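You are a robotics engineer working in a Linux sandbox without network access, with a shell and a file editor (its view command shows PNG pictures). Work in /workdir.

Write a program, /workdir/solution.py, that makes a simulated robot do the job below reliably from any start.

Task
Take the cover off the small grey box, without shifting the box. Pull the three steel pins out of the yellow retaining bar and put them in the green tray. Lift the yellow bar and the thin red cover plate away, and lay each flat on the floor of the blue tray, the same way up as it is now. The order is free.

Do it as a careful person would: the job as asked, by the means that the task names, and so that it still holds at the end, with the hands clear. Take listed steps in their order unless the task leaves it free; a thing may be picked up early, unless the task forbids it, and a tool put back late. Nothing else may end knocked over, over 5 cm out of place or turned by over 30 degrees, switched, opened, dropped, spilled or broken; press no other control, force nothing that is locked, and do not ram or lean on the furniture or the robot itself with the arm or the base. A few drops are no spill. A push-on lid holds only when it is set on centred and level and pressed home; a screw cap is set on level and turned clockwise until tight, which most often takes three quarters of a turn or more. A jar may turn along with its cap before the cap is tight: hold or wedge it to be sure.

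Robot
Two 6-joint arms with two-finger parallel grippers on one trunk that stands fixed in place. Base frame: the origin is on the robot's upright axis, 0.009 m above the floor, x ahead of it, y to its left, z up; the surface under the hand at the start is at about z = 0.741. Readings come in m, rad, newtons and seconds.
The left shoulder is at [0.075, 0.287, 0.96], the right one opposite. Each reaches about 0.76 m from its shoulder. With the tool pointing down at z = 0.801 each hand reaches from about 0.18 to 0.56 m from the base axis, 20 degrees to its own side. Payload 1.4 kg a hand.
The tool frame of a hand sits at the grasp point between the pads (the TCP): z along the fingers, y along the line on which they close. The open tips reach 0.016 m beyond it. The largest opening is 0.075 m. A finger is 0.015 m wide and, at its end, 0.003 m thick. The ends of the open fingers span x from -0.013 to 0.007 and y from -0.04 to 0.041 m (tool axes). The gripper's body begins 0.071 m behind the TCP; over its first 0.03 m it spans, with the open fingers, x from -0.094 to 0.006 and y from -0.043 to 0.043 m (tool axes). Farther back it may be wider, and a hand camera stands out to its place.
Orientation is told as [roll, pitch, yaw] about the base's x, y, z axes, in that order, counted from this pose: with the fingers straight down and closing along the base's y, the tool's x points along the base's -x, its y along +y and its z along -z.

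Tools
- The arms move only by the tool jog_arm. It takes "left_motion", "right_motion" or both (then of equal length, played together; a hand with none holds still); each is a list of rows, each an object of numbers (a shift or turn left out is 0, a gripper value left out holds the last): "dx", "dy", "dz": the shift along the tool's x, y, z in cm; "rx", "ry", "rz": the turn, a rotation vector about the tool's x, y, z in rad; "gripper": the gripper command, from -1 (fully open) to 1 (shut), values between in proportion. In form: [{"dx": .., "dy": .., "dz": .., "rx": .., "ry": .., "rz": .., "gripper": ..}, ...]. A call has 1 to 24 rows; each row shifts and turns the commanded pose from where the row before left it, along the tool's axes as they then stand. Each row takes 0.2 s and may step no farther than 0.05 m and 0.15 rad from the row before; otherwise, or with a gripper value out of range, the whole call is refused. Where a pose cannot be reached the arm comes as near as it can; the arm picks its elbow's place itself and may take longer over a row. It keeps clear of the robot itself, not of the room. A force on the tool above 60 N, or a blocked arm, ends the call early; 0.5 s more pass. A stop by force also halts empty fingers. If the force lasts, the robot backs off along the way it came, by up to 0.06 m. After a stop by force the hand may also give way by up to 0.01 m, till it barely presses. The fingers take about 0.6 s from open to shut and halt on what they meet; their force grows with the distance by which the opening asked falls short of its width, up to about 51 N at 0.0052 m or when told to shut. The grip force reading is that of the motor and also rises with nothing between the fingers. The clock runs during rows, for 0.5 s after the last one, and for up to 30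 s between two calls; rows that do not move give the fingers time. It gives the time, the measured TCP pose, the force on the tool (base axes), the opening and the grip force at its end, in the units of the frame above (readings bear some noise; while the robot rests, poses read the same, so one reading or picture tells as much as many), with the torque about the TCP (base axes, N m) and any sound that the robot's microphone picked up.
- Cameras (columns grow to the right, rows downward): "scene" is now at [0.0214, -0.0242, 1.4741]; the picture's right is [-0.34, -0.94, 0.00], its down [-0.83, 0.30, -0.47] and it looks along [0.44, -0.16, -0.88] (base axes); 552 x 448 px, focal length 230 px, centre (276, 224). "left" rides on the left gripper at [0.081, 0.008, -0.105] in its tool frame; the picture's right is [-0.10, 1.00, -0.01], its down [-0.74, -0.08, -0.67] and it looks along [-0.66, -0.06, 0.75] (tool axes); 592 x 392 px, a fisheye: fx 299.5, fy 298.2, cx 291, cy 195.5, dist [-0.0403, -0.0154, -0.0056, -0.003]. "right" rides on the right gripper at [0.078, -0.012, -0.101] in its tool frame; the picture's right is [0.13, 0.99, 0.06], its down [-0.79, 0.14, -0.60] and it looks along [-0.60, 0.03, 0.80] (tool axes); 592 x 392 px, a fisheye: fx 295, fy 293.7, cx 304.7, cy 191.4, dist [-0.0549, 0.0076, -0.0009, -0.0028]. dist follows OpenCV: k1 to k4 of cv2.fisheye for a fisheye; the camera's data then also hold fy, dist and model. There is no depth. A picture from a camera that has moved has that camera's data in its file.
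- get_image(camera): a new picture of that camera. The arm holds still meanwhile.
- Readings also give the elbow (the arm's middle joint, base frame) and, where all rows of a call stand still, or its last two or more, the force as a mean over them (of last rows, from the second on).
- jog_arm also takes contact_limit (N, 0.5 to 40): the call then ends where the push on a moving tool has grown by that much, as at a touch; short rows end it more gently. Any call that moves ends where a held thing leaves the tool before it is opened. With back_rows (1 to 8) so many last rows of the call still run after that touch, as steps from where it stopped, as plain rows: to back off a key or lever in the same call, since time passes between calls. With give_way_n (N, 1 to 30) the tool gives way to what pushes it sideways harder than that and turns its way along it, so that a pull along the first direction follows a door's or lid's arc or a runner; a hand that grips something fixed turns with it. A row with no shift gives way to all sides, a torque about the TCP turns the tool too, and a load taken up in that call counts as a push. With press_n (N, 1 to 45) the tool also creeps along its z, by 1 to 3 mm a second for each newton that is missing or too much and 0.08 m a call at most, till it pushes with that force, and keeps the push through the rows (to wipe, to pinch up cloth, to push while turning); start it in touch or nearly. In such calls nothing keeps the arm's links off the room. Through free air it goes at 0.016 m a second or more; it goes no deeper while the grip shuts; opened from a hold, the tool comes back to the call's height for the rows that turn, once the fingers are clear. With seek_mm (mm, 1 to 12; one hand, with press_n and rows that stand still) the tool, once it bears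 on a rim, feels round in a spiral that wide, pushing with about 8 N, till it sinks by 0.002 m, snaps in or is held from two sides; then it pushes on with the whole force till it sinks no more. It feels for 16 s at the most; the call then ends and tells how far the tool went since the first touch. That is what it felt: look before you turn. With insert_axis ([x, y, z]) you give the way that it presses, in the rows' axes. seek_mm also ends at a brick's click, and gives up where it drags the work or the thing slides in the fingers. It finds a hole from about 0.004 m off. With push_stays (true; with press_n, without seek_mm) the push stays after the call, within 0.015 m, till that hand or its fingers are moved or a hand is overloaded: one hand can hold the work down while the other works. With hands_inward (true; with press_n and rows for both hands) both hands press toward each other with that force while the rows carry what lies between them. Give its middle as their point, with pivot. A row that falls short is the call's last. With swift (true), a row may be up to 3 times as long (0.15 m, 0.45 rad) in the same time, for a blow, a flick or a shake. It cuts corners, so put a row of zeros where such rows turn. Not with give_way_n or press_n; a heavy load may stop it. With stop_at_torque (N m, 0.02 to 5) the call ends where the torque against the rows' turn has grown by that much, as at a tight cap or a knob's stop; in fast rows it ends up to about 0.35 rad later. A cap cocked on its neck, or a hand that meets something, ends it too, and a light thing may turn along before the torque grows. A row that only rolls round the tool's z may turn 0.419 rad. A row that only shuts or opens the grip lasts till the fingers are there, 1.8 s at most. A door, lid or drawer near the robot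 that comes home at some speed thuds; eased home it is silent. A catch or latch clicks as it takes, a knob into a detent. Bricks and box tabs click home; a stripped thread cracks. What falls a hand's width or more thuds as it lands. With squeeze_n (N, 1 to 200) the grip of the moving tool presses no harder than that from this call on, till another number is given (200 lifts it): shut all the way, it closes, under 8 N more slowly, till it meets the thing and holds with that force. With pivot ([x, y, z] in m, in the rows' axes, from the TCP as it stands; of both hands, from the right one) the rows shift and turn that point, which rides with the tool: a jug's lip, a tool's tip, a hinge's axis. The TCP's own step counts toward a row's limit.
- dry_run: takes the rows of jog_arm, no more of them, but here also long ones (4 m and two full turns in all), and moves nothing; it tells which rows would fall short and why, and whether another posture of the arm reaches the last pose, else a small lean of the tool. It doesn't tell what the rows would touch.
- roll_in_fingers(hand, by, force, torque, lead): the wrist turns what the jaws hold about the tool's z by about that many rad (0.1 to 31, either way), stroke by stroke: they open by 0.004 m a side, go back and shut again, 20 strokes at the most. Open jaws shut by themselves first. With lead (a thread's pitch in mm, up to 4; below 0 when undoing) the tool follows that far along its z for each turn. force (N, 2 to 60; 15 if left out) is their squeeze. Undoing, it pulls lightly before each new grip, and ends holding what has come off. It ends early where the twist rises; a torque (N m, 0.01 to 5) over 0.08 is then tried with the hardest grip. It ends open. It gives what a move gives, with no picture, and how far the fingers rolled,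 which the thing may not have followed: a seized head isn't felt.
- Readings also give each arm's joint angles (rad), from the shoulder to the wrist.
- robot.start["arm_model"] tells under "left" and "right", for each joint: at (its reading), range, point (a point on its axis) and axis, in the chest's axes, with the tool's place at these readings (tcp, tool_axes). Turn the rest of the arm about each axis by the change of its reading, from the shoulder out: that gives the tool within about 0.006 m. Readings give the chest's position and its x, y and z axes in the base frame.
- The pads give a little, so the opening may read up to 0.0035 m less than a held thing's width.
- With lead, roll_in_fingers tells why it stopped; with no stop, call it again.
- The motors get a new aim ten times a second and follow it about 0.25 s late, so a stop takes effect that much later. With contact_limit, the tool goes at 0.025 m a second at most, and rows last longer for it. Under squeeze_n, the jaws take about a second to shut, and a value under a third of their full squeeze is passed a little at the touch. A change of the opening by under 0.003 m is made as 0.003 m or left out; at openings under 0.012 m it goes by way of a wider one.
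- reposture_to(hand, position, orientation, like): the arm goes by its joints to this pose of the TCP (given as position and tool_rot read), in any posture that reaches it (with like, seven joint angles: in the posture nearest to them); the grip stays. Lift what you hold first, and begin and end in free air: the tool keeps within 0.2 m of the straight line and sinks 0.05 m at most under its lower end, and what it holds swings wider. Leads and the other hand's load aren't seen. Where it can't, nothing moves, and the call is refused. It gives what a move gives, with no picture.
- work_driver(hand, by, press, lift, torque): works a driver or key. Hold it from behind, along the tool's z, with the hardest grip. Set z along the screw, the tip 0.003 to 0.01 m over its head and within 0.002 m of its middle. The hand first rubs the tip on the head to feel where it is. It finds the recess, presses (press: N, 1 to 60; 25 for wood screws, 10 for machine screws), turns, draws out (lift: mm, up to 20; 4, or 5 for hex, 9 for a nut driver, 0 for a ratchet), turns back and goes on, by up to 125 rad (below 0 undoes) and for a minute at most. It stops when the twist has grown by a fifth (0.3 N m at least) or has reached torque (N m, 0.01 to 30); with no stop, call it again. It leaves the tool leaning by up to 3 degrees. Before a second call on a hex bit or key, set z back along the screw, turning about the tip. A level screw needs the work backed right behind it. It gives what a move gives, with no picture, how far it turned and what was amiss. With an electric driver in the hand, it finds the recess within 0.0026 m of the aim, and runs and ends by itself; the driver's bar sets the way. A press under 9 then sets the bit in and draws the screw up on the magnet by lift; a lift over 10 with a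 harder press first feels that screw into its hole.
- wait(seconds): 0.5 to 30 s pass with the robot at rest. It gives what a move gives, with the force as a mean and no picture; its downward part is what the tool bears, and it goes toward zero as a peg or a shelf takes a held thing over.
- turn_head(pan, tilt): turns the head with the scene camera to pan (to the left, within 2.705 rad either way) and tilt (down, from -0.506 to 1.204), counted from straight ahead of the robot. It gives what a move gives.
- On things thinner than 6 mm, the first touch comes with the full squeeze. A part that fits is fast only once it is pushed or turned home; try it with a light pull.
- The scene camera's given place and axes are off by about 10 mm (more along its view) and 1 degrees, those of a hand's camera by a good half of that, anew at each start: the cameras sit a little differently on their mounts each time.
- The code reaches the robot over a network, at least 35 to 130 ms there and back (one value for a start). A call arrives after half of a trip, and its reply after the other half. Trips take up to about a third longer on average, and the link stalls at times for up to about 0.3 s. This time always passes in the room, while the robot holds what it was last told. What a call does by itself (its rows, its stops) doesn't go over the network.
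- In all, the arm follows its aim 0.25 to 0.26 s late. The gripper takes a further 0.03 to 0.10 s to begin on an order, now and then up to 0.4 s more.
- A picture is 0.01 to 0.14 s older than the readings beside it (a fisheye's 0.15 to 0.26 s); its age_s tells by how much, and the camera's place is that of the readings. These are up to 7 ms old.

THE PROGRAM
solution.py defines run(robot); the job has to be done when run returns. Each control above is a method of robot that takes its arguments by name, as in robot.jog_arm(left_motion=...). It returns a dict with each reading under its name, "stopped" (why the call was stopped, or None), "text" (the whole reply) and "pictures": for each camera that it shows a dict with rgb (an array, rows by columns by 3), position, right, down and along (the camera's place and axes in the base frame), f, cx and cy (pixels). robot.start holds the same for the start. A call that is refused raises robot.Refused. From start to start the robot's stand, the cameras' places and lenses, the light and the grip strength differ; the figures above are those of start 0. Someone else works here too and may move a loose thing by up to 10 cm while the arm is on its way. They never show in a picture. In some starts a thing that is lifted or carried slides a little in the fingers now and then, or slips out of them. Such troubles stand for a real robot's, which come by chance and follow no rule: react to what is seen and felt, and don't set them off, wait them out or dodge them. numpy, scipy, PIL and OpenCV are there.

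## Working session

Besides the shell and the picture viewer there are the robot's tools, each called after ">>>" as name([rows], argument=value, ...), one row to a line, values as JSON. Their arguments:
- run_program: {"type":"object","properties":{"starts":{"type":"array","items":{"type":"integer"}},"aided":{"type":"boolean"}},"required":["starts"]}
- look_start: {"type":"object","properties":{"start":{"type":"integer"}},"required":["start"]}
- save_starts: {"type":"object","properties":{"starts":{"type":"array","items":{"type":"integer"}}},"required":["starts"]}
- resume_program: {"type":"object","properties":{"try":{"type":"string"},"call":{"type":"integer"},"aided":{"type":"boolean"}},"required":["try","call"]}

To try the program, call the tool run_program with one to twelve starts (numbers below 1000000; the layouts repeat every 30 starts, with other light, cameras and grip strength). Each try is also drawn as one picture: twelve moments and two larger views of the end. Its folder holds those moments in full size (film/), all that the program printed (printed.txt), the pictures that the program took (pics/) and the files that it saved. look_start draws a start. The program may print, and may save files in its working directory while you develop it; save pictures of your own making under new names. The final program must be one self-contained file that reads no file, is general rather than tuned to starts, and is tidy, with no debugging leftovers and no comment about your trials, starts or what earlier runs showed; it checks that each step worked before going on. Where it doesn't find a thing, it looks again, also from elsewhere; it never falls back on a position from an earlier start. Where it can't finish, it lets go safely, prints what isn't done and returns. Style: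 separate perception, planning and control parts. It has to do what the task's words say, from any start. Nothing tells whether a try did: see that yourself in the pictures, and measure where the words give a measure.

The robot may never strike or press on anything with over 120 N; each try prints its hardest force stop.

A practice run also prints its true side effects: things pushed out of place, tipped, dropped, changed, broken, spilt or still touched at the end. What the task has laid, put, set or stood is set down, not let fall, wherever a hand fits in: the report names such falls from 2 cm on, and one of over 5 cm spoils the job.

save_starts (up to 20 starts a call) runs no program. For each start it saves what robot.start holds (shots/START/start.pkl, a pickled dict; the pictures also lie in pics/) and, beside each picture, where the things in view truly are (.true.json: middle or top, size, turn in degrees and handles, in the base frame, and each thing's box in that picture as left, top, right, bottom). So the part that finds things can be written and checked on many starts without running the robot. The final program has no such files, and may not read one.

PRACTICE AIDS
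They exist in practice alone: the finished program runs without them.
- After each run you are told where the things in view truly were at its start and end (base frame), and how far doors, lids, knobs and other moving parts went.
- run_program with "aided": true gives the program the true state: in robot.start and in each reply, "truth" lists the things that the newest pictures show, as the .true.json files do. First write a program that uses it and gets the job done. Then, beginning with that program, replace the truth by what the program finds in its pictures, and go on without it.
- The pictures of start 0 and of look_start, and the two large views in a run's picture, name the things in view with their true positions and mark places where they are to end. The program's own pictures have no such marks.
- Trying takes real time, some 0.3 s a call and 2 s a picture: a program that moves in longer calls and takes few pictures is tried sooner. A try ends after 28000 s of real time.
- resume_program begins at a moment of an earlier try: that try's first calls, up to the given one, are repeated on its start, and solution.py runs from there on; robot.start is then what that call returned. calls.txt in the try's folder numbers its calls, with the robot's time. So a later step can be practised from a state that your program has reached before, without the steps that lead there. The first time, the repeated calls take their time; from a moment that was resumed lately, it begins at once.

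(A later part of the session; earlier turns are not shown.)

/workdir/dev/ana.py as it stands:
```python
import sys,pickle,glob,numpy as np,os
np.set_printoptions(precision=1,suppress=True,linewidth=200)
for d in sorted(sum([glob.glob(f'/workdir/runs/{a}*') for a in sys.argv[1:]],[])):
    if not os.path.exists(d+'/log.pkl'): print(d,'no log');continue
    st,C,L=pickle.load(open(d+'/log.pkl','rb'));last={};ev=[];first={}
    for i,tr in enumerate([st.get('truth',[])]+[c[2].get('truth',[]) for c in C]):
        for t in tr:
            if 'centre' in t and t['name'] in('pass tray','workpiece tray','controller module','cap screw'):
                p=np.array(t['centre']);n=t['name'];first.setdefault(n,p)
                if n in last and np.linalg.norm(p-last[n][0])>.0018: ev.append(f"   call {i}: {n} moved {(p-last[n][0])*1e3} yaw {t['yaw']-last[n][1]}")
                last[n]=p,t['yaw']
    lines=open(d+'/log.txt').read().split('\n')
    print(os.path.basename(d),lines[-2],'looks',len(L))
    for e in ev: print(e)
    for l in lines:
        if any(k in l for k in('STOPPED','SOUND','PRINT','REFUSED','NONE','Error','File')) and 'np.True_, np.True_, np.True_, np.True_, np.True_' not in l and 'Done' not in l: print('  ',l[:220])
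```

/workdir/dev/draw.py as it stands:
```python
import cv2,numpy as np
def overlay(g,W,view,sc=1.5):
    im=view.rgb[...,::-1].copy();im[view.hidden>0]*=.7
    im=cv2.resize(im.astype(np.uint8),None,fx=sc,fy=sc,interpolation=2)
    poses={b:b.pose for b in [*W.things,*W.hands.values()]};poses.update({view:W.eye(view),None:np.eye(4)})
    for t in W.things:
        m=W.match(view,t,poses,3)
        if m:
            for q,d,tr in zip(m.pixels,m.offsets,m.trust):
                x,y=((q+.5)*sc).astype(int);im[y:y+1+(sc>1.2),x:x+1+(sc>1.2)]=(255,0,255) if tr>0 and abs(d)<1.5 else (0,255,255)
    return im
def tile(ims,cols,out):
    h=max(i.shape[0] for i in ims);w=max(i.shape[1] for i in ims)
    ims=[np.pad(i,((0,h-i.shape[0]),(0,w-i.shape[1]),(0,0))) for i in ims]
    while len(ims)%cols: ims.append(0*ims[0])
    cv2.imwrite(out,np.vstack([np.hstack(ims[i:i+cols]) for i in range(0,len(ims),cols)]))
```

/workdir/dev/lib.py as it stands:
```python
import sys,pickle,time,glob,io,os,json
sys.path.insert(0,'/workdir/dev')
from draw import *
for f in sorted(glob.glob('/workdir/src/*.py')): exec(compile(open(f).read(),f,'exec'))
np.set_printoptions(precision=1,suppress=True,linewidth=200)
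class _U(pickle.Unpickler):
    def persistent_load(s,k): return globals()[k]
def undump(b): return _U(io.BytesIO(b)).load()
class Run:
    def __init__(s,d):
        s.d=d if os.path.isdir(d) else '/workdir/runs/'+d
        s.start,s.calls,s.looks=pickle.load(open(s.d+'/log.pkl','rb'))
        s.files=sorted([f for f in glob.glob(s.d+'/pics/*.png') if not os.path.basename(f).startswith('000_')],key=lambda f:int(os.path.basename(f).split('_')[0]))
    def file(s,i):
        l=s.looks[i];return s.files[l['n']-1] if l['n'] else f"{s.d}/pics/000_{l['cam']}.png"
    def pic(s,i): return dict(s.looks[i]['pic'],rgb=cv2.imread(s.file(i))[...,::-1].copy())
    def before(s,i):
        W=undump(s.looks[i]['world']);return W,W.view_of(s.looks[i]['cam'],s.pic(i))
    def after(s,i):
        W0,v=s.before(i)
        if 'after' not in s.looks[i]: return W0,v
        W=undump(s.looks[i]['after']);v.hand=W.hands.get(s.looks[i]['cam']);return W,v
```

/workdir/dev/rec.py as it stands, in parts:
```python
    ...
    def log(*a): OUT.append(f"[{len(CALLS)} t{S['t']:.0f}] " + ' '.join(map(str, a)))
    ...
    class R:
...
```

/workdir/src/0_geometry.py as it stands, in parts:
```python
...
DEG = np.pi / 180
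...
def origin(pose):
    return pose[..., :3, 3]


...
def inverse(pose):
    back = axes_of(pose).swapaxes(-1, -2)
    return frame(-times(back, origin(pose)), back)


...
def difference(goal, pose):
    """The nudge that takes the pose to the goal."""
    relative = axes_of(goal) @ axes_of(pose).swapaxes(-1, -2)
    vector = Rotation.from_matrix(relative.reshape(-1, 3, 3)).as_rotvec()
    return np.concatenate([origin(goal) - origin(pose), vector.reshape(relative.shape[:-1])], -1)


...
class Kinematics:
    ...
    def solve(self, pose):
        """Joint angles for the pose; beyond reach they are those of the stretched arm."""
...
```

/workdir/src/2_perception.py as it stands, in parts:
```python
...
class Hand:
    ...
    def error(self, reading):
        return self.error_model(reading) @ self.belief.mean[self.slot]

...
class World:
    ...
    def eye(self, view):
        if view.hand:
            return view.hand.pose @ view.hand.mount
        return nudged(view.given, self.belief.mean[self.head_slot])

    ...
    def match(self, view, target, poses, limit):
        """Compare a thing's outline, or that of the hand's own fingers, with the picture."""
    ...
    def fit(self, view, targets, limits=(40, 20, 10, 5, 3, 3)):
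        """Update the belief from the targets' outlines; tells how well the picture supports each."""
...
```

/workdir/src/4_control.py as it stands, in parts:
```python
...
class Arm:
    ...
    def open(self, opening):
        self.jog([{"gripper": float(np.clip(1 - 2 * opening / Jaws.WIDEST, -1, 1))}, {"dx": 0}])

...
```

```bash
cd /workdir; python3 dev/ana.py 009; for s in 2 4 6; do echo == $s; grep -B7 -A2 STOPPED runs/009_start$s/log.txt | cut -c1-200; done; cat runs/009_start4/printed.txt
```

```text
009_start10 [139 t218] cpu 14.51682146 looks 49
009_start11 [144 t230] cpu 16.028303134 looks 49
009_start12 [133 t216] cpu 14.570717454 looks 49
009_start13 [132 t214] cpu 16.053467098 looks 49
009_start2 [139 t214] cpu 14.325596532 looks 48
   [47 t79] STOPPED stopped in row 2 (right hand): the held thing left the tool; the commanded pose is now the measured one
   [48 t79] PRINT stopped in row 2 (right hand): the held thing left the tool; the commanded pose is now the measured one
   [139 t214] PRINT [np.True_, False, np.True_, np.True_, np.True_]
009_start3 [129 t211] cpu 19.01782051 looks 49
   call 109: controller module moved [-2.  3.  0.] yaw 0.0
009_start4 [133 t222] cpu 16.642253284 looks 51
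   [90 t148] STOPPED stopped in row 10 (right hand): the held thing left the tool; the commanded pose is now the measured one
   [91 t149] PRINT stopped in row 10 (right hand): the held thing left the tool; the commanded pose is now the measured one
   [115 t190] STOPPED stopped in row 20 (right hand): the held thing left the tool; the commanded pose is now the measured one
   [116 t191] PRINT stopped in row 20 (right hand): the held thing left the tool; the commanded pose is now the measured one
   [133 t222] PRINT [np.True_, np.True_, np.True_, False, False]
009_start5 [143 t225] cpu 14.713214312 looks 49
009_start6 [140 t238] cpu 20.053560649 looks 50
   call 118: controller module moved [2. 1. 0.] yaw 0.0
   [122 t205] STOPPED stopped in row 18 (right hand): the held thing left the tool; the commanded pose is now the measured one
   [123 t206] PRINT stopped in row 18 (right hand): the held thing left the tool; the commanded pose is now the measured one
   [140 t238] PRINT [np.True_, np.True_, np.True_, np.True_, False]
009_start7 [142 t226] cpu 16.81566861 looks 49
009_start8 [135 t220] cpu 19.926431038 looks 49
009_start9 [125 t202] cpu 18.65180803 looks 49
== 2
[23 t42] look 10 ['work', 'place', 'look']  | gre:0.89/148 blu:0.95/44 gre:0.96/106 red:1.00/38 yel:0.98/125 pin1:0.62/39 pin2:0.65/37 pin3:0.73/48
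[27 t47] look 11 ['work', 'place', 'look']  | gre:0.97/146 blu:0.92/25 gre:0.95/110 red:0.97/39 yel:0.97/125 pin1:0.68/38 pin2:0.73/37 pin3:0.85/48
[29 t48] look 12 ['work', 'place', 'look']  | gre:0.97/146 blu:0.92/25 gre:0.95/110 red:1.00/39 yel:0.98/125 pin1:0.94/34 pin2:0.73/37 pin3:0.90/48
[33 t53] look 13 ['work', 'place', 'look']  | gre:0.93/161 blu:1.00/60 gre:0.96/99 red:1.00/36 yel:0.99/117 pin1:0.70/80 pin2:0.64/33 pin3:0.67/45
[33 t53] plan_pick pin 2 right cost 2.09 w 10/30 lean 35/35 head 34/34 grip [-3.2  0.8 17.3] spot [32.   0.   9.5] yaw 0 tilt 0 q3 0.65/1.15 cpu 0.1
[36 t62] look 14 ['work', 'pick', 'look'] MISSING red plate grey box yellow bar pin 2 pin 3 | gre:1.00/89 blu:0.99/113 gre:- red:- yel:- pin1:- pin2:- pin3:-
[42 t70] look 15 ['work', 'pick', 'look']  | gre:1.00/90 blu:0.99/127 gre:0.90/79 red:0.72/61 yel:1.00/98 pin1:- pin2:0.89/55 pin3:0.98/85
[47 t79] STOPPED stopped in row 2 (right hand): the held thing left the tool; the commanded pose is now the measured one
[47 t79] shut [(0.0, 41.5)]
[48 t79] PRINT stopped in row 2 (right hand): the held thing left the tool; the commanded pose is now the measured one
== 4
[78 t125] plan_pick yellow bar right cost 4.38 w 25/45 lean 30/30 head 51/11 grip [-3.6  0.  12.5] spot [ 0. -3.  5.] yaw -40 tilt 0 q3 1.36/0.81 cpu 2.1
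[81 t134] look 30 ['work', 'pick', 'look']  | gre:1.00/118 blu:0.99/114 gre:0.89/162 red:1.00/82 yel:0.99/168 pin1:0.88/66 pin2:0.58/33 pin3:0.80/66
[84 t137] look 31 ['work', 'pick', 'look']  | gre:1.00/131 blu:0.99/132 gre:0.70/122 red:1.00/66 yel:0.98/168 pin1:0.79/72 pin2:0.70/27 pin3:0.63/67
[86 t141] shut [(0.0243, 21.0)]
[87 t141] look 32 ['work', 'pick', 'look']  | gre:1.00/124 blu:0.99/121 gre:0.78/130 red:1.00/56 yel:1.00/96 pin1:0.81/72 pin2:0.79/28 pin3:0.60/67
[89 t143] look 33 ['work', 'pick', 'look']  | gre:0.94/125 blu:0.99/124 gre:0.89/167 red:1.00/57 yel:0.88/96 pin1:0.89/72 pin2:0.67/30 pin3:0.72/68
[89 t143] plan_place yellow bar right cost 3.42 w 25/25 lean 29/31 head 51/11 grip [-2.5  0.1 14.5] spot [0. 3. 5.] yaw -40 tilt 0 q3 1.33/0.85 cpu 1.7
[90 t148] STOPPED stopped in row 10 (right hand): the held thing left the tool; the commanded pose is now the measured one
[91 t149] PRINT stopped in row 10 (right hand): the held thing left the tool; the commanded pose is now the measured one
[92 t149] look 34 ['run', 'work', 'look']  | gre:0.79/53 blu:0.97/172 gre:0.61/158 red:0.70/136 pin1:- pin2:- pin3:-
--
[102 t167] plan_pick red plate right cost 1.47 w 40/60 lean 25/25 head 51/36 grip [-1.8  0.  15.6] spot [-12.  12.  -1.] yaw -15 tilt 0 q3 1.18/0.68 cpu 0.5
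[105 t173] look 39 ['work', 'pick', 'look']  | gre:1.00/125 blu:0.99/123 gre:0.75/214 red:1.00/130 pin1:0.87/69 pin2:0.85/34 pin3:0.67/69
[107 t175] look 40 ['work', 'pick', 'look']  | gre:0.81/129 blu:0.99/133 gre:0.75/204 red:1.00/140 pin1:0.86/72 pin2:0.76/33 pin3:0.75/72
[111 t182] shut [(0.039, 12.2)]
[112 t182] look 41 ['work', 'pick', 'look']  | gre:1.00/128 blu:0.99/131 gre:0.70/159 red:1.00/87 pin1:0.95/74 pin2:0.79/33 pin3:0.68/71
[114 t184] look 42 ['work', 'pick', 'look']  | gre:1.00/126 blu:0.99/129 gre:0.91/123 red:1.00/88 pin1:0.86/72 pin2:0.61/33 pin3:0.71/72
[114 t184] plan_place red plate right cost 0.56 w 40/40 lean 25/26 head 51/36 grip [-2.6 -0.1 17.6] spot [-12.   6.  -1.] yaw -15 tilt 0 q3 1.15/0.68 cpu 0.1
[115 t190] STOPPED stopped in row 20 (right hand): the held thing left the tool; the commanded pose is now the measured one
[116 t191] PRINT stopped in row 20 (right hand): the held thing left the tool; the commanded pose is now the measured one
[117 t191] look 43 ['run', 'work', 'look']  | gre:- blu:1.00/193 gre:0.65/100 pin1:- pin2:- pin3:-
== 6
[105 t175] plan_pick red plate right cost 2.53 w 60/75 lean 25/25 head -49/-4 grip [ 0.   1.8 15.6] spot [ 30. -24.  -1.] yaw 45 tilt 0 q3 1.12/0.90 cpu 0.1
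[109 t184] look 38 ['work', 'pick', 'look']  | gre:1.00/20 blu:0.94/97 gre:0.92/182 red:1.00/136 yel:1.00/102 pin1:- pin2:- pin3:-
[113 t189] look 39 ['work', 'pick', 'look']  | gre:1.00/31 blu:0.92/84 gre:0.93/175 red:1.00/144 yel:1.00/92 pin1:- pin2:- pin3:-
[118 t197] shut [(0.0592, 10.9)]
[119 t197] look 40 ['work', 'pick', 'look'] MISSING grey box | gre:1.00/38 blu:0.90/67 gre:- red:0.98/102 yel:0.99/76 pin1:- pin2:- pin3:-
[121 t199] look 41 ['work', 'pick', 'look'] MISSING grey box | gre:1.00/29 blu:0.93/72 gre:- red:1.00/102 yel:0.98/65 pin1:- pin2:- pin3:-
[121 t199] plan_place red plate right cost 1.47 w 60/60 lean 25/26 head -49/-4 grip [ 0.2  2.9 16.4] spot [ 30. -24.  -1.] yaw 45 tilt 0 q3 1.13/0.97 cpu 0.1
[122 t205] STOPPED stopped in row 18 (right hand): the held thing left the tool; the commanded pose is now the measured one
[123 t206] PRINT stopped in row 18 (right hand): the held thing left the tool; the commanded pose is now the measured one
[124 t206] look 42 ['run', 'work', 'look']  | gre:- blu:0.99/159 gre:0.67/33 yel:0.78/172 pin1:- pin2:- pin3:-
stopped in row 10 (right hand): the held thing left the tool; the commanded pose is now the measured one
stopped in row 20 (right hand): the held thing left the tool; the commanded pose is now the measured one
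[np.True_, np.True_, np.True_, False, False]
```

```bash
cd /workdir && cat > dev/show.py <<'E'
import sys; sys.path.insert(0,'/workdir/dev')
from lib import *
# usage: show.py cols scale run:i,j,k ...   (suffix r = raw)
cols,sc=int(sys.argv[1]),float(sys.argv[2]);ims=[]
for a in sys.argv[3:]:
    d,ii=a.split(':');R=Run(d)
    for i in ii.split(','):
        if i.endswith('r'): im=cv2.resize(cv2.imread(R.file(int(i[:-1]))),None,fx=sc,fy=sc,interpolation=2)
        elif i.endswith('b'): im=overlay(0,*R.before(int(i[:-1])),sc)
        else: im=overlay(0,*R.after(int(i)),sc)
        cv2.putText(im,f'{d} {i}',(5,14),0,.45,(255,255,255),1);ims.append(im)
tile(ims,cols,'/workdir/v/a.png')
E
cat > dev/tr.py <<'E'
import sys,pickle,numpy as np
st,C,L=pickle.load(open(f'/workdir/runs/{sys.argv[1]}/log.pkl','rb'));prev=set()
for i in range(int(sys.argv[2]),min(len(C),int(sys.argv[3]))+1):
    n,k,r=C[i-1];cur={(t['name'],tuple(t['centre']),t['yaw'],t['tilt']) for t in r.get('truth',[]) if 'centre' in t}
    s='left' if 'left_motion' in k else 'right'
    print(i,n,len(k.get(s+'_motion',[])),r.get('time'),r.get(s+'_position'),r.get(s+'_opening'),r.get(s+'_ft_force'),sorted(cur-prev) if i>int(sys.argv[2]) else '');prev|=cur
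E
export OMP_NUM_THREADS=1; python3 dev/tr.py 009_start2 33 52; python3 dev/tr.py 009_start4 88 93;  python3 dev/tr.py 009_start4 113 119; python3 dev/tr.py 009_start6 112 125; python3 dev/tr.py 009_start3 104 112; python3 dev/show.py 3 0.9 009_start2:14,15,16 009_start4:34,35,43 009_start6:39,42,44
```

```text
33 get_image 0 None None None None 
34 jog_arm 2 57.3 [0.4007, 0.1127, 0.8373] 0.03 [1.9, 0.7, 0.9] []
35 jog_arm 17 61.5 [0.5527, 0.0823, 0.9024] 0.03 [6.8, 6.3, 0.9] []
36 get_image 0 None None None None []
37 jog_arm 4 63.5 [0.5594, 0.0806, 0.905] 0.03 [-5.2, -3.5, -0.5] []
38 jog_arm 4 64.9 [0.5573, 0.08, 0.8911] 0.03 [-4.8, -3.5, -1.5] []
39 jog_arm 4 66.5 [0.5601, 0.0786, 0.9018] 0.03 [-6.6, -4.0, -0.2] []
40 jog_arm 4 67.9 [0.5608, 0.0794, 0.9025] 0.03 [3.2, 1.6, -1.1] []
41 jog_arm 9 70.3 [0.5586, 0.0825, 0.8757] 0.03 [-7.4, -5.1, -1.2] []
42 get_image 0 None None None None []
43 jog_arm 4 72.0 [0.5612, 0.0819, 0.8787] 0.03 [5.6, 4.4, 0.5] []
44 jog_arm 4 73.3 [0.56, 0.081, 0.8704] 0.03 [10.3, 9.0, -0.9] []
45 jog_arm 4 74.7 [0.5615, 0.0809, 0.8755] 0.03 [-1.9, -1.0, -0.8] []
46 jog_arm 4 76.1 [0.5615, 0.0805, 0.8737] 0.03 [-4.2, -2.9, -0.7] []
47 jog_arm 3 78.6 [0.5626, 0.0824, 0.8779] 0.0 [0.0, -0.2, -0.3] [('blank plate', (0.522, 0.035, 0.813), -130.0, 0), ('dowel pin', (0.521, 0.034, 0.837), -131.0, 0), ('dowel pin', (0.558, 0.072, 0.837), -115.0, 23), ('dowel pin holder', (0.521, 0.035, 0.823), -131.0, 0)]
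48 reposture_to 0 79.3 [0.5626, 0.0824, 0.8779] 0.0 [-0.2, 1.3, 0.2] []
49 get_image 0 None None None None []
50 jog_arm 10 82.1 [0.5622, 0.0771, 0.9016] 0.0 [4.2, 2.5, -0.1] []
51 jog_arm 2 83.5 [0.5615, 0.0815, 0.9148] 0.0748 [-1.2, -0.4, 0.9] []
52 jog_arm 11 86.2 [0.464, 0.0477, 0.8904] 0.0748 [4.4, 4.1, 0.1] []
88 jog_arm 5 142.9 [0.487, -0.0197, 0.8316] 0.0243 [-0.2, -0.7, -1.6] 
89 get_image 0 None None None None []
90 jog_arm 20 147.9 [0.5441, -0.0617, 0.8219] 0.0 [0.0, -0.1, -0.3] [('blank plate', (0.491, -0.009, 0.806), -129.0, 0), ('controller module', (0.491, -0.009, 0.774), -40.0, 0), ('dowel pin holder', (0.526, -0.042, 0.757), -143.0, 90), ('workpiece tray', (0.617, -0.111, 0.751), -130.0, 0)]
91 reposture_to 0 148.7 [0.5441, -0.0617, 0.8219] 0.0 [0.3, -1.3, 0.5] []
92 get_image 0 None None None None [('cap screw', (0.609, 0.254, 0.751), -95.0, 98)]
93 jog_arm 10 151.6 [0.5451, -0.0604, 0.8531] 0.0 [1.8, 0.8, -0.5] []
113 jog_arm 5 184.1 [0.4889, -0.0158, 0.8289] 0.039 [0.4, 0.9, -1.0] 
114 get_image 0 None None None None []
115 jog_arm 20 190.4 [0.6005, -0.1189, 0.7786] 0.0098 [-11.5, -2.7, 0.0] [('blank plate', (0.602, -0.112, 0.75), -144.0, 0)]
116 reposture_to 0 191.2 [0.6, -0.1183, 0.7779] 0.0 [4.3, 0.5, 1.0] []
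117 get_image 0 None None None None [('cap screw', (0.609, 0.254, 0.751), -95.0, 98)]
118 jog_arm 10 194.0 [0.6008, -0.1178, 0.8097] 0.0 [-12.6, -3.5, -0.5] []
119 jog_arm 2 195.4 [0.6002, -0.1182, 0.8071] 0.075 [-4.0, -1.0, -0.1] []
112 jog_arm 6 188.9 [0.4726, -0.0356, 0.834] 0.0751 [-3.3, -1.8, -0.4] 
113 get_image 0 None None None None []
114 jog_arm 4 190.6 [0.4733, -0.0349, 0.8316] 0.0751 [-2.4, -1.3, 0.5] []
115 jog_arm 4 192.0 [0.4719, -0.0352, 0.8307] 0.0751 [-3.1, -4.1, -0.5] []
116 jog_arm 4 193.4 [0.472, -0.0361, 0.8303] 0.0751 [-4.3, -2.8, -0.2] []
117 jog_arm 4 194.8 [0.4725, -0.0355, 0.83] 0.0751 [0.4, 0.8, 0.9] []
118 jog_arm 3 197.3 [0.4722, -0.0351, 0.8302] 0.0592 [-0.5, -1.2, -0.3] [('controller module', (0.477, -0.045, 0.777), -49.0, 0)]
119 get_image 0 None None None None []
120 jog_arm 5 199.3 [0.4731, -0.035, 0.8405] 0.0592 [0.7, 2.2, 2.1] [('blank plate', (0.476, -0.046, 0.819), -138.0, 0)]
121 get_image 0 None None None None []
122 jog_arm 23 205.0 [0.5952, -0.1394, 0.8019] 0.0302 [1.7, 0.2, 0.2] [('blank plate', (0.58, -0.13, 0.769), -107.0, 0)]
123 reposture_to 0 205.8 [0.5948, -0.1384, 0.8021] 0.0184 [2.7, 1.5, -0.3] []
124 get_image 0 None None None None []
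125 jog_arm 10 208.6 [0.5948, -0.14, 0.8331] 0.0 [4.7, 2.5, -0.6] []
104 get_image 0 None None None None 
105 jog_arm 4 173.9 [0.4905, -0.0748, 0.8245] 0.06 [6.9, 3.0, 0.5] []
106 jog_arm 4 175.3 [0.4883, -0.0768, 0.8196] 0.06 [2.0, -0.1, -1.0] []
107 jog_arm 4 176.7 [0.4883, -0.077, 0.8206] 0.06 [-1.5, -0.5, -0.2] []
108 jog_arm 4 178.1 [0.4887, -0.0767, 0.8214] 0.06 [-2.4, -0.7, -1.0] []
109 jog_arm 3 180.6 [0.4889, -0.0769, 0.8216] 0.0392 [-1.0, 0.0, -1.0] [('blank plate', (0.49, -0.073, 0.807), -139.0, 0), ('controller module', (0.488, -0.071, 0.774), -49.0, 0)]
110 get_image 0 None None None None []
111 jog_arm 5 182.6 [0.4904, -0.076, 0.8338] 0.0392 [-0.2, 0.2, 0.2] [('blank plate', (0.491, -0.073, 0.819), -139.0, 0)]
112 get_image 0 None None None None []
```

View /workdir/v/a.png

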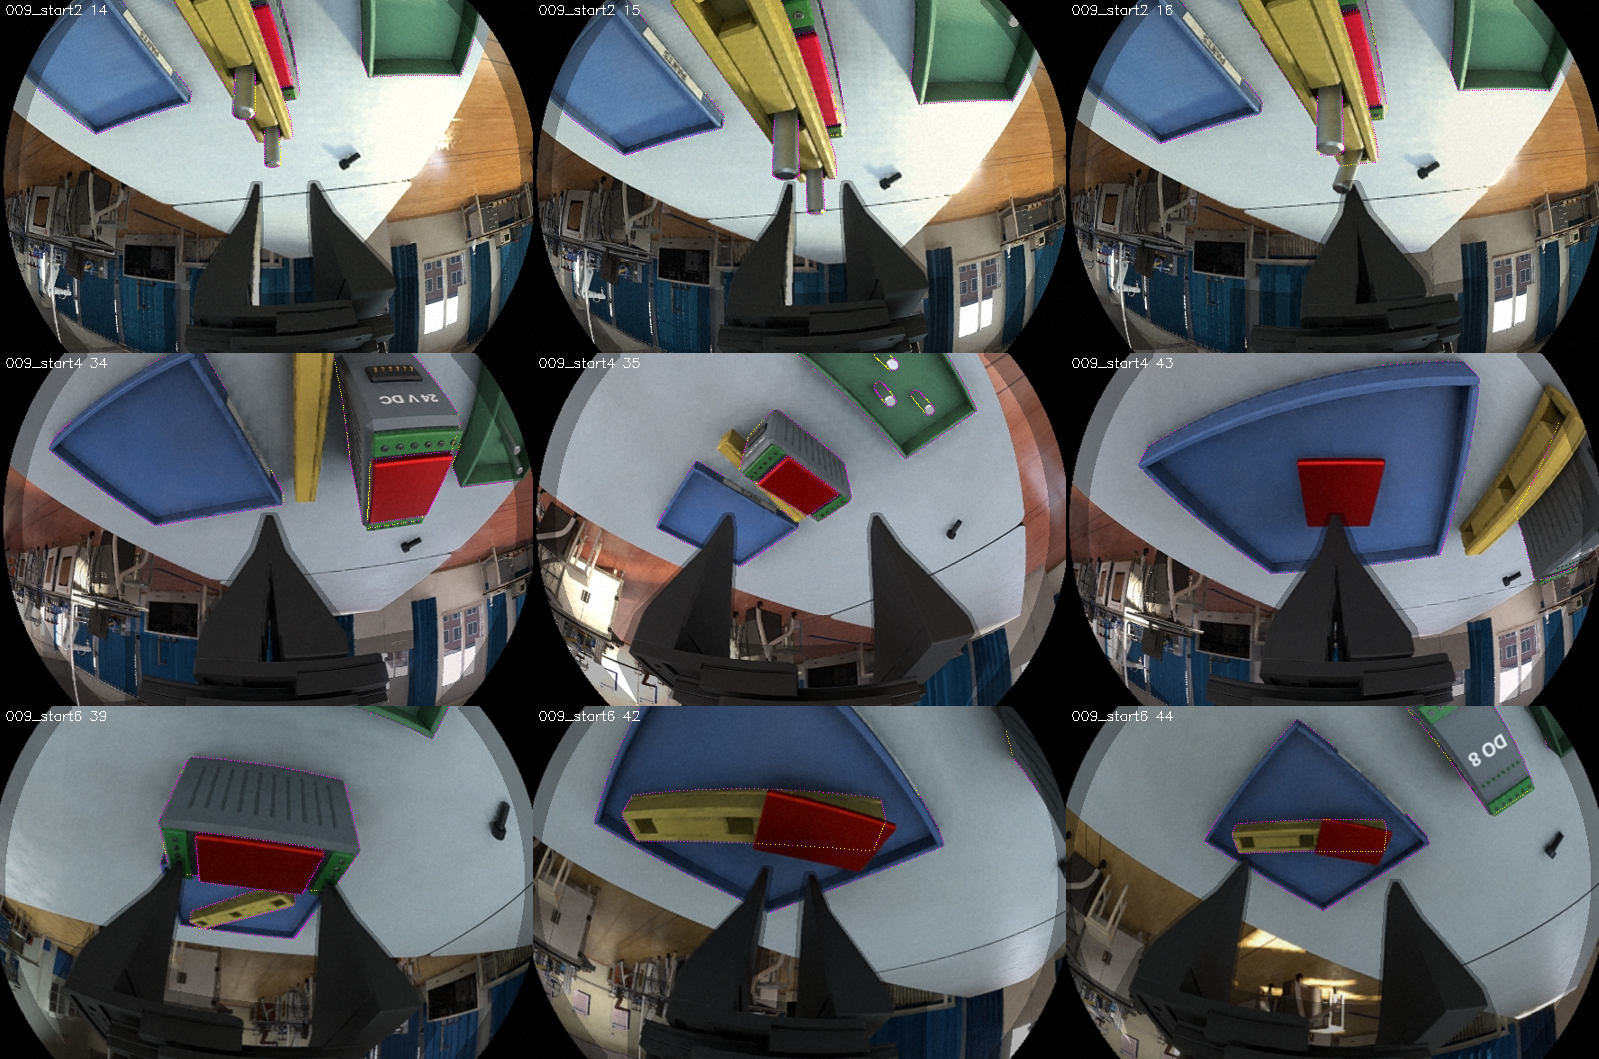

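```bash
cd /workdir && cat > t_m.py <<'E'
import sys; sys.path.insert(0,'dev')
from lib import *
for d in sorted(glob.glob('runs/00[89]*')):
    R=Run(d);o=[]
    for i in (2,3,4,5,13,21,29,len(R.looks)-2):
        W=undump(R.looks[i]['after']);h=W.hands['right'];o.append(W.belief.mean[h.mount_slot][:3]*1e3)
    print(d[5:],*o,W.belief.mean[h.mount_slot][3:]*1e3)
R=Run('009_start2');ims=[]
for i in (1,3,4,5):
    W,v=R.before(i);h=v.hand;im=cv2.imread(R.file(i))
    poses={b:b.pose for b in [*W.things,*W.hands.values()]};poses.update({v:W.eye(v),None:np.eye(4)});v.hidden[:]=0
    m=W.match(v,h,poses,3)
    for q,dd,tr in zip(m.pixels,m.offsets,m.trust): cv2.circle(im,tuple(q.round().astype(int)),1,(255,0,255) if tr>0 and abs(dd)<1.5 else (0,255,255),-1)
    ims.append(im)
tile(ims,2,'v/a.png')
E
OMP_NUM_THREADS=1 python3 t_m.py
```

```text
008_start0 [ 1.8  3.1 -4.3] [ 1.8  3.2 -4.4] [ 1.8  3.4 -4.4] [ 1.8  3.4 -4.4] [ 1.8  3.5 -4.4] [ 1.8  3.4 -4.4] [ 1.9  3.5 -4.5] [ 1.8  3.6 -4.5] [9.4 0.8 3.9]
008_start1 [-6.2 -4.1 -0.9] [-6.2 -4.3 -0.9] [-6.2 -4.4 -0.9] [-6.2 -4.4 -0.9] [-6.2 -4.5 -0.9] [-6.2 -4.5 -0.9] [-6.2 -4.5 -0.9] [-6.2 -4.6 -0.9] [ 5.  -3.7 -9.6]
009_start10 [  6.4   2.5 -10.9] [  6.3   2.5 -11. ] [  6.3   2.5 -11. ] [  6.3   2.5 -11.1] [  6.3   2.6 -11.1] [  6.3   2.5 -11.1] [  6.3   2.5 -11.1] [  6.3   2.5 -11.1] [ 4.5  3.9 -4.2]
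009_start11 [ 1.5 -2.3  0.5] [ 1.4 -2.3  0.4] [ 1.4 -2.3  0.4] [ 1.4 -2.3  0.4] [ 1.4 -2.4  0.4] [ 1.4 -2.4  0.3] [ 1.3 -2.4  0.3] [ 1.3 -2.4  0.3] [-3.2  2.   2.4]
009_start12 [ 8.   2.8 -2.6] [ 7.9  3.1 -2.6] [ 7.9  3.1 -2.7] [ 7.9  3.2 -2.7] [ 7.9  3.1 -2.7] [ 7.9  3.2 -2.8] [ 7.9  3.2 -2.8] [ 7.9  3.2 -2.8] [1.6 8.4 6.6]
009_start13 [ 2.3 -7.4  2.8] [ 2.  -7.7  2.7] [ 1.9 -7.8  2.6] [ 1.9 -8.   2.6] [ 1.8 -8.1  2.6] [ 1.8 -8.1  2.6] [ 1.9 -8.1  2.6] [ 1.8 -8.1  2.6] [-4.1  7.8 -4.9]
009_start2 [ 6.5  0.7 -6.8] [ 6.4  0.7 -6.8] [ 6.4  0.7 -6.9] [ 6.4  0.6 -6.8] [ 6.4  0.6 -6.8] [ 6.6  0.6 -7. ] [ 6.6  0.6 -7. ] [ 6.5  0.6 -7. ] [-3.1  1.7  1.1]
009_start3 [-3.5 -1.   2.7] [-3.6 -1.1  2.6] [-3.7 -1.1  2.6] [-3.7 -1.1  2.6] [-3.6 -1.2  2.5] [-3.7 -1.3  2.5] [-3.6 -1.3  2.5] [-3.7 -1.3  2.5] [ 7.6 11.6 -4.9]
009_start4 [-1.7  1.9  6.3] [-1.8  1.7  6.3] [-1.8  1.6  6.3] [-1.8  1.6  6.3] [-1.7  1.5  6.3] [-1.7  1.5  6.3] [-1.7  1.5  6.3] [-1.8  1.4  6.3] [-4.6  3.5 -7.7]
009_start5 [-2.7  6.7  3.1] [-2.8  6.6  3.1] [-2.8  6.5  3.1] [-2.8  6.5  3.1] [-2.8  6.4  3.2] [-2.8  6.3  3.2] [-2.8  6.3  3.1] [-2.8  6.3  3.1] [-1.5  0.5 -4.4]
009_start6 [-3.5  0.6  2.7] [-3.5  0.6  2.7] [-3.5  0.6  2.6] [-3.5  0.6  2.6] [-3.5  0.6  2.7] [-3.5  0.6  2.6] [-3.5  0.5  2.6] [-3.5  0.5  2.7] [-4.7  3.6  0.2]
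009_start7 [ 2.4 -4.8  3.2] [ 2.4 -4.8  3.2] [ 2.4 -4.8  3.2] [ 2.4 -4.8  3.2] [ 2.5 -4.9  3.2] [ 2.5 -4.9  3.2] [ 2.5 -4.9  3.2] [ 2.5 -4.8  3.1] [1.4 1.3 0.5]
009_start8 [-6.5  4.1  9. ] [-6.6  4.2  9. ] [-6.7  4.3  9. ] [-6.7  4.3  9. ] [-6.7  4.3  9. ] [-6.7  4.2  8.9] [-6.7  4.3  8.9] [-6.7  4.4  8.9] [-0.6  7.2  4.6]
009_start9 [  8.8   3.  -12.5] [  8.9   3.4 -12.4] [  8.9   3.6 -12.4] [  9.    3.7 -12.4] [  9.    3.6 -12.3] [  9.1   3.7 -12.4] [  9.1   3.7 -12.4] [  9.    3.8 -12.4] [ 6.9 -4.9  7.9]
```

View /workdir/v/a.png

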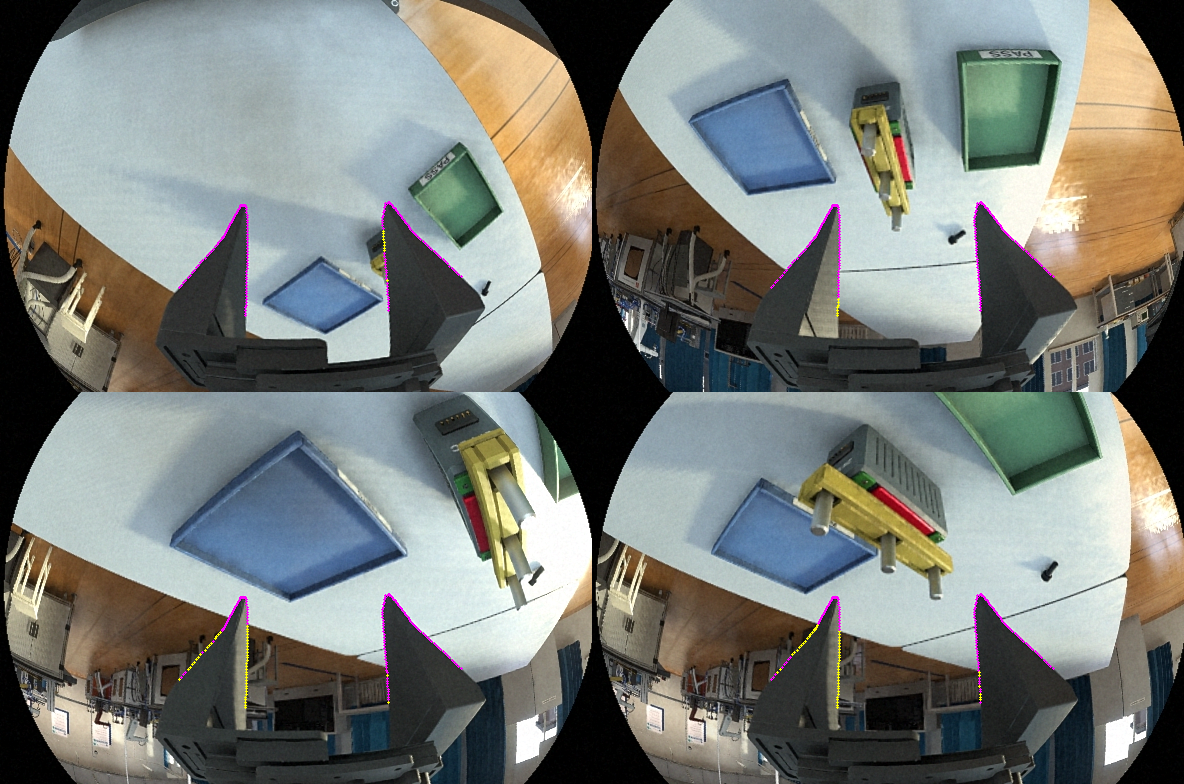

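```bash
cd /workdir && cat > t_m.py <<'E'
import sys; sys.path.insert(0,'dev')
from lib import *
R=Run('009_start2')
for i in range(3,26):
    W,v=R.before(i);h=v.hand;p=h.pose;W2,_=R.after(i);h2=W2.hands['right']
    print(i,'read',origin(h.reading)*1e3,'q',(h.kinematics.solve(h.reading)/DEG).round(),'err',h2.error(h2.reading)*1e3,'innov',difference(h2.pose,p)*1e3)
W,v=R.before(14);print({t.name:s for t,s in W.fit(v,W.things).items()})
for d in sorted(glob.glob('runs/00[89]*')):
    R=Run(d);o=[]
    for i in range(6,len(R.looks)-1):
        W=undump(R.looks[i]['world']);W2=undump(R.looks[i]['after']);o.append(difference(inverse(W2.blue.pose)@W2.hands['right'].pose,inverse(W.blue.pose)@W.hands['right'].pose)*1e3)
    print(d,np.abs(o).max(0),np.sqrt(np.mean(np.square(o),0)))
E
export OMP_NUM_THREADS=1; python3 t_m.py;  python3 dev/show.py 2 1.3 009_start2:14b,14,15b,15
```

```text
3 read [451.2   9.5 187.5] q [38. 39. 63. 53. 91.  2.] err [ -2.4   0.6  -9.8 -53.6  19.3   4. ] innov [ -2.4   0.6  -9.8 -53.6  19.3   4. ]
4 read [575.7 -60.8 116.2] q [26. 52. 58. 38. 97. 17.] err [ -4.    0.4  -9.  -44.9  33.3   7.1] innov [ 0.3 -0.7  1.8  1.7  1.8  5.8]
5 read [492.9  51.  161.9] q [ 41.  51.  50.  51. 105.  32.] err [ -1.3  -1.7 -10.5 -63.4  24.5   7.8] innov [  1.1  -1.4  -0.1 -11.2  -0.3   1.9]
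6 read [480.2   0.8 141.3] q [ 35.  53.  47.  62.  85. -13.] err [ -2.5  -0.4  -8.2 -49.   23.2   9.7] innov [ 0.   0.9 -0.3  1.3  0.2 -0.5]
7 read [481.2  -0.8 112.7] q [ 35.  54.  52.  57.  85. -12.] err [ -3.7  -1.2  -9.1 -51.9  26.3   8.3] innov [-0.8  0.1 -1.  -3.1  2.9 -1.7]
8 read [480.4  -2.  112.6] q [ 35.  54.  52.  57.  85. -12.] err [ -2.7  -0.1  -8.1 -49.5  23.2   9.3] innov [ 1.   1.2  0.9  2.1 -2.9  1. ]
9 read [482.1  -2.2 136.4] q [ 35.  54.  47.  61.  85. -12.] err [ -3.5   0.   -8.2 -50.   25.8  10.4] innov [-1.1 -0.3  0.  -0.8  2.6  1. ]
10 read [402.6 111.6  65.3] q [50. 63. 47. 53. 89.  2.] err [  2.5  -5.  -12.5 -63.2   9.7  10.8] innov [ 3.4 -0.6 -2.2 -4.3 -3.3  0.8]
11 read [399.9 112.1  54.5] q [50. 62. 51. 49. 89.  2.] err [  2.1  -5.5 -12.6 -65.6  10.3  10.1] innov [-0.3 -0.1 -0.2 -2.5  0.6 -0.8]
12 read [400.1 112.2  53.9] q [50. 62. 51. 49. 89.  2.] err [  2.3  -5.5 -12.3 -65.5   9.9   9.8] innov [ 0.2  0.1  0.1 -0.3 -0.5 -0.3]
13 read [401.2 112.5  87.8] q [50. 60. 46. 55. 89.  2.] err [  2.3  -4.8 -12.3 -63.3   9.5  10.7] innov [ 0.3 -0.2 -0.1  1.3 -0.8  0.6]
14 read [552.2  82.7 151.9] q [38. 66. 27. 49. 91.  5.] err [ -7.7   0.2 -16.6 -57.1  28.4   9. ] innov [-8.4  1.9 -3.7  1.1  9.3  2.2]
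15 read [559.2  82.3 125.5] q [37. 67. 31. 43. 91.  5.] err [ -8.9  -1.2 -22.  -60.1  37.7   9.6] innov [-2.8 -0.3 -6.1 -3.5 10.9  2.3]
16 read [562.8  82.5 128. ] q [37. 66. 31. 43. 92.  5.] err [ -4.4  -1.2 -16.6 -60.   30.4   8.9] innov [ 3.8  0.2  4.7 -0.4 -5.6  0.8]
17 read [464.1  47.5 140.4] q [ 42.  49.  57.  51. 103.  34.] err [ -1.1  -3.2 -10.6 -62.9  24.    4.2] innov [ 1.8 -0.5  1.2  0.3  0.8 -2.7]
18 read [369.7 128.3 138.1] q [ 54.  51.  53.  56. 100.  34.] err [  2.1  -4.1 -12.9 -70.6   8.1   4.8] innov [ 2.2  0.2  0.4 -0.1 -1.   0. ]
19 read [488.4   4.  153.4] q [ 34.  50.  50.  59.  78. -30.] err [ -3.1   0.   -8.2 -48.7  21.4   6.3] innov [ 0.4  0.8  1.6  1.1 -6.6  0.7]
20 read [401.5  92.  137.2] q [ 48.  55.  44.  65.  81. -30.] err [  0.6  -2.7 -10.7 -60.   10.8   6.2] innov [ 2.2 -0.4  0.4 -0.1 -2.  -0.9]
21 read [516.7  38.8 147.7] q [ 35.  59.  38.  56.  83. -11.] err [ -2.6  -1.9 -11.4 -52.1  20.4   5.9] innov [-0.2 -0.2 -0.1  0.8 -3.1  0.8]
22 read [515.8  39.7 109.7] q [ 35.  59.  45.  49.  83. -10.] err [ -2.2  -2.4 -11.5 -53.2  20.6   6.5] innov [ 0.3  0.3 -0.2 -0.9 -0.9  0.6]
23 read [516.6  40.1 117.2] q [ 36.  59.  45.  49.  83. -10.] err [ -0.5  -1.4 -11.6 -49.9  15.5   5.4] innov [ 1.8  0.9 -0.1  3.4 -5.5 -0.7]
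24 read [518.5  40.5 145.4] q [ 35.  59.  38.  55.  83. -10.] err [ -2.   -1.7 -10.2 -50.   17.3   4.7] innov [-0.9 -0.6  1.5  0.7 -0.5 -0.5]
25 read [437.7 150.8  79. ] q [49. 65. 41. 45. 89.  2.] err [  3.2  -5.4 -13.6 -66.6   6.7   6.2] innov [ 2.9 -0.2  0.8 -2.4 -2.3  1.1]
{'green tray': Support(share=np.float64(0.5465116279069767), count=86), 'blue tray': Support(share=np.float64(0.8260869565217391), count=115), 'grey box': Support(share=np.float64(0.029411764705882353), count=68), 'red plate': Support(share=np.float64(0.024096385542168676), count=83), 'yellow bar': Support(share=np.float64(0.09574468085106383), count=94), 'pin 2': Support(share=np.float64(0.14545454545454545), count=55), 'pin 3': Support(share=np.float64(0.3026315789473684), count=76)}
runs/008_start0 [2.2 1.9 3.8 5.9 4.2 4.5] [0.6 0.8 0.8 1.7 1.9 1.6]
runs/008_start1 [3.  2.1 2.8 4.8 3.3 5. ] [0.8 0.7 0.8 2.  1.7 2.1]
runs/009_start10 [2.3 1.9 4.2 9.1 7.1 5.7] [0.7 0.9 1.1 2.5 2.8 2.2]
runs/009_start11 [2.5 3.7 3.6 6.4 4.  3.8] [0.7 1.1 1.1 2.1 1.5 1.5]
runs/009_start12 [2.5 4.1 2.7 5.4 4.9 5.9] [0.8 1.2 0.8 1.6 2.4 2.2]
runs/009_start13 [2.2 4.1 2.6 8.6 7.2 6. ] [0.7 1.5 0.8 2.6 2.2 2.5]
runs/009_start2 [ 4.3  8.6  5.6  9.7 22.   9.5] [1.6 1.9 2.  3.3 5.1 2.5]
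runs/009_start3 [2.5 2.3 2.7 6.1 6.8 4.2] [0.8 0.9 0.6 2.1 2.7 1.5]
runs/009_start4 [4.1 1.9 3.9 8.9 6.3 5.6] [0.9 0.8 1.2 2.1 2.1 2.2]
runs/009_start5 [3.8 5.6 3.3 8.  5.7 9.7] [1.5 1.8 1.1 2.6 2.1 2.9]
runs/009_start6 [1.6 2.7 2.  4.6 5.1 5. ] [0.6 1.  0.7 2.  2.1 1.8]
runs/009_start7 [2.6 2.7 1.9 7.4 6.7 3.9] [0.8 0.9 0.7 2.3 2.5 1.8]
runs/009_start8 [3.2 5.5 3.5 7.6 7.2 7.7] [1.  1.4 0.9 2.7 2.4 2.1]
runs/009_start9 [3.5 2.3 1.5 4.  4.9 4.5] [0.8 0.8 0.6 1.8 1.8 1.7]
```

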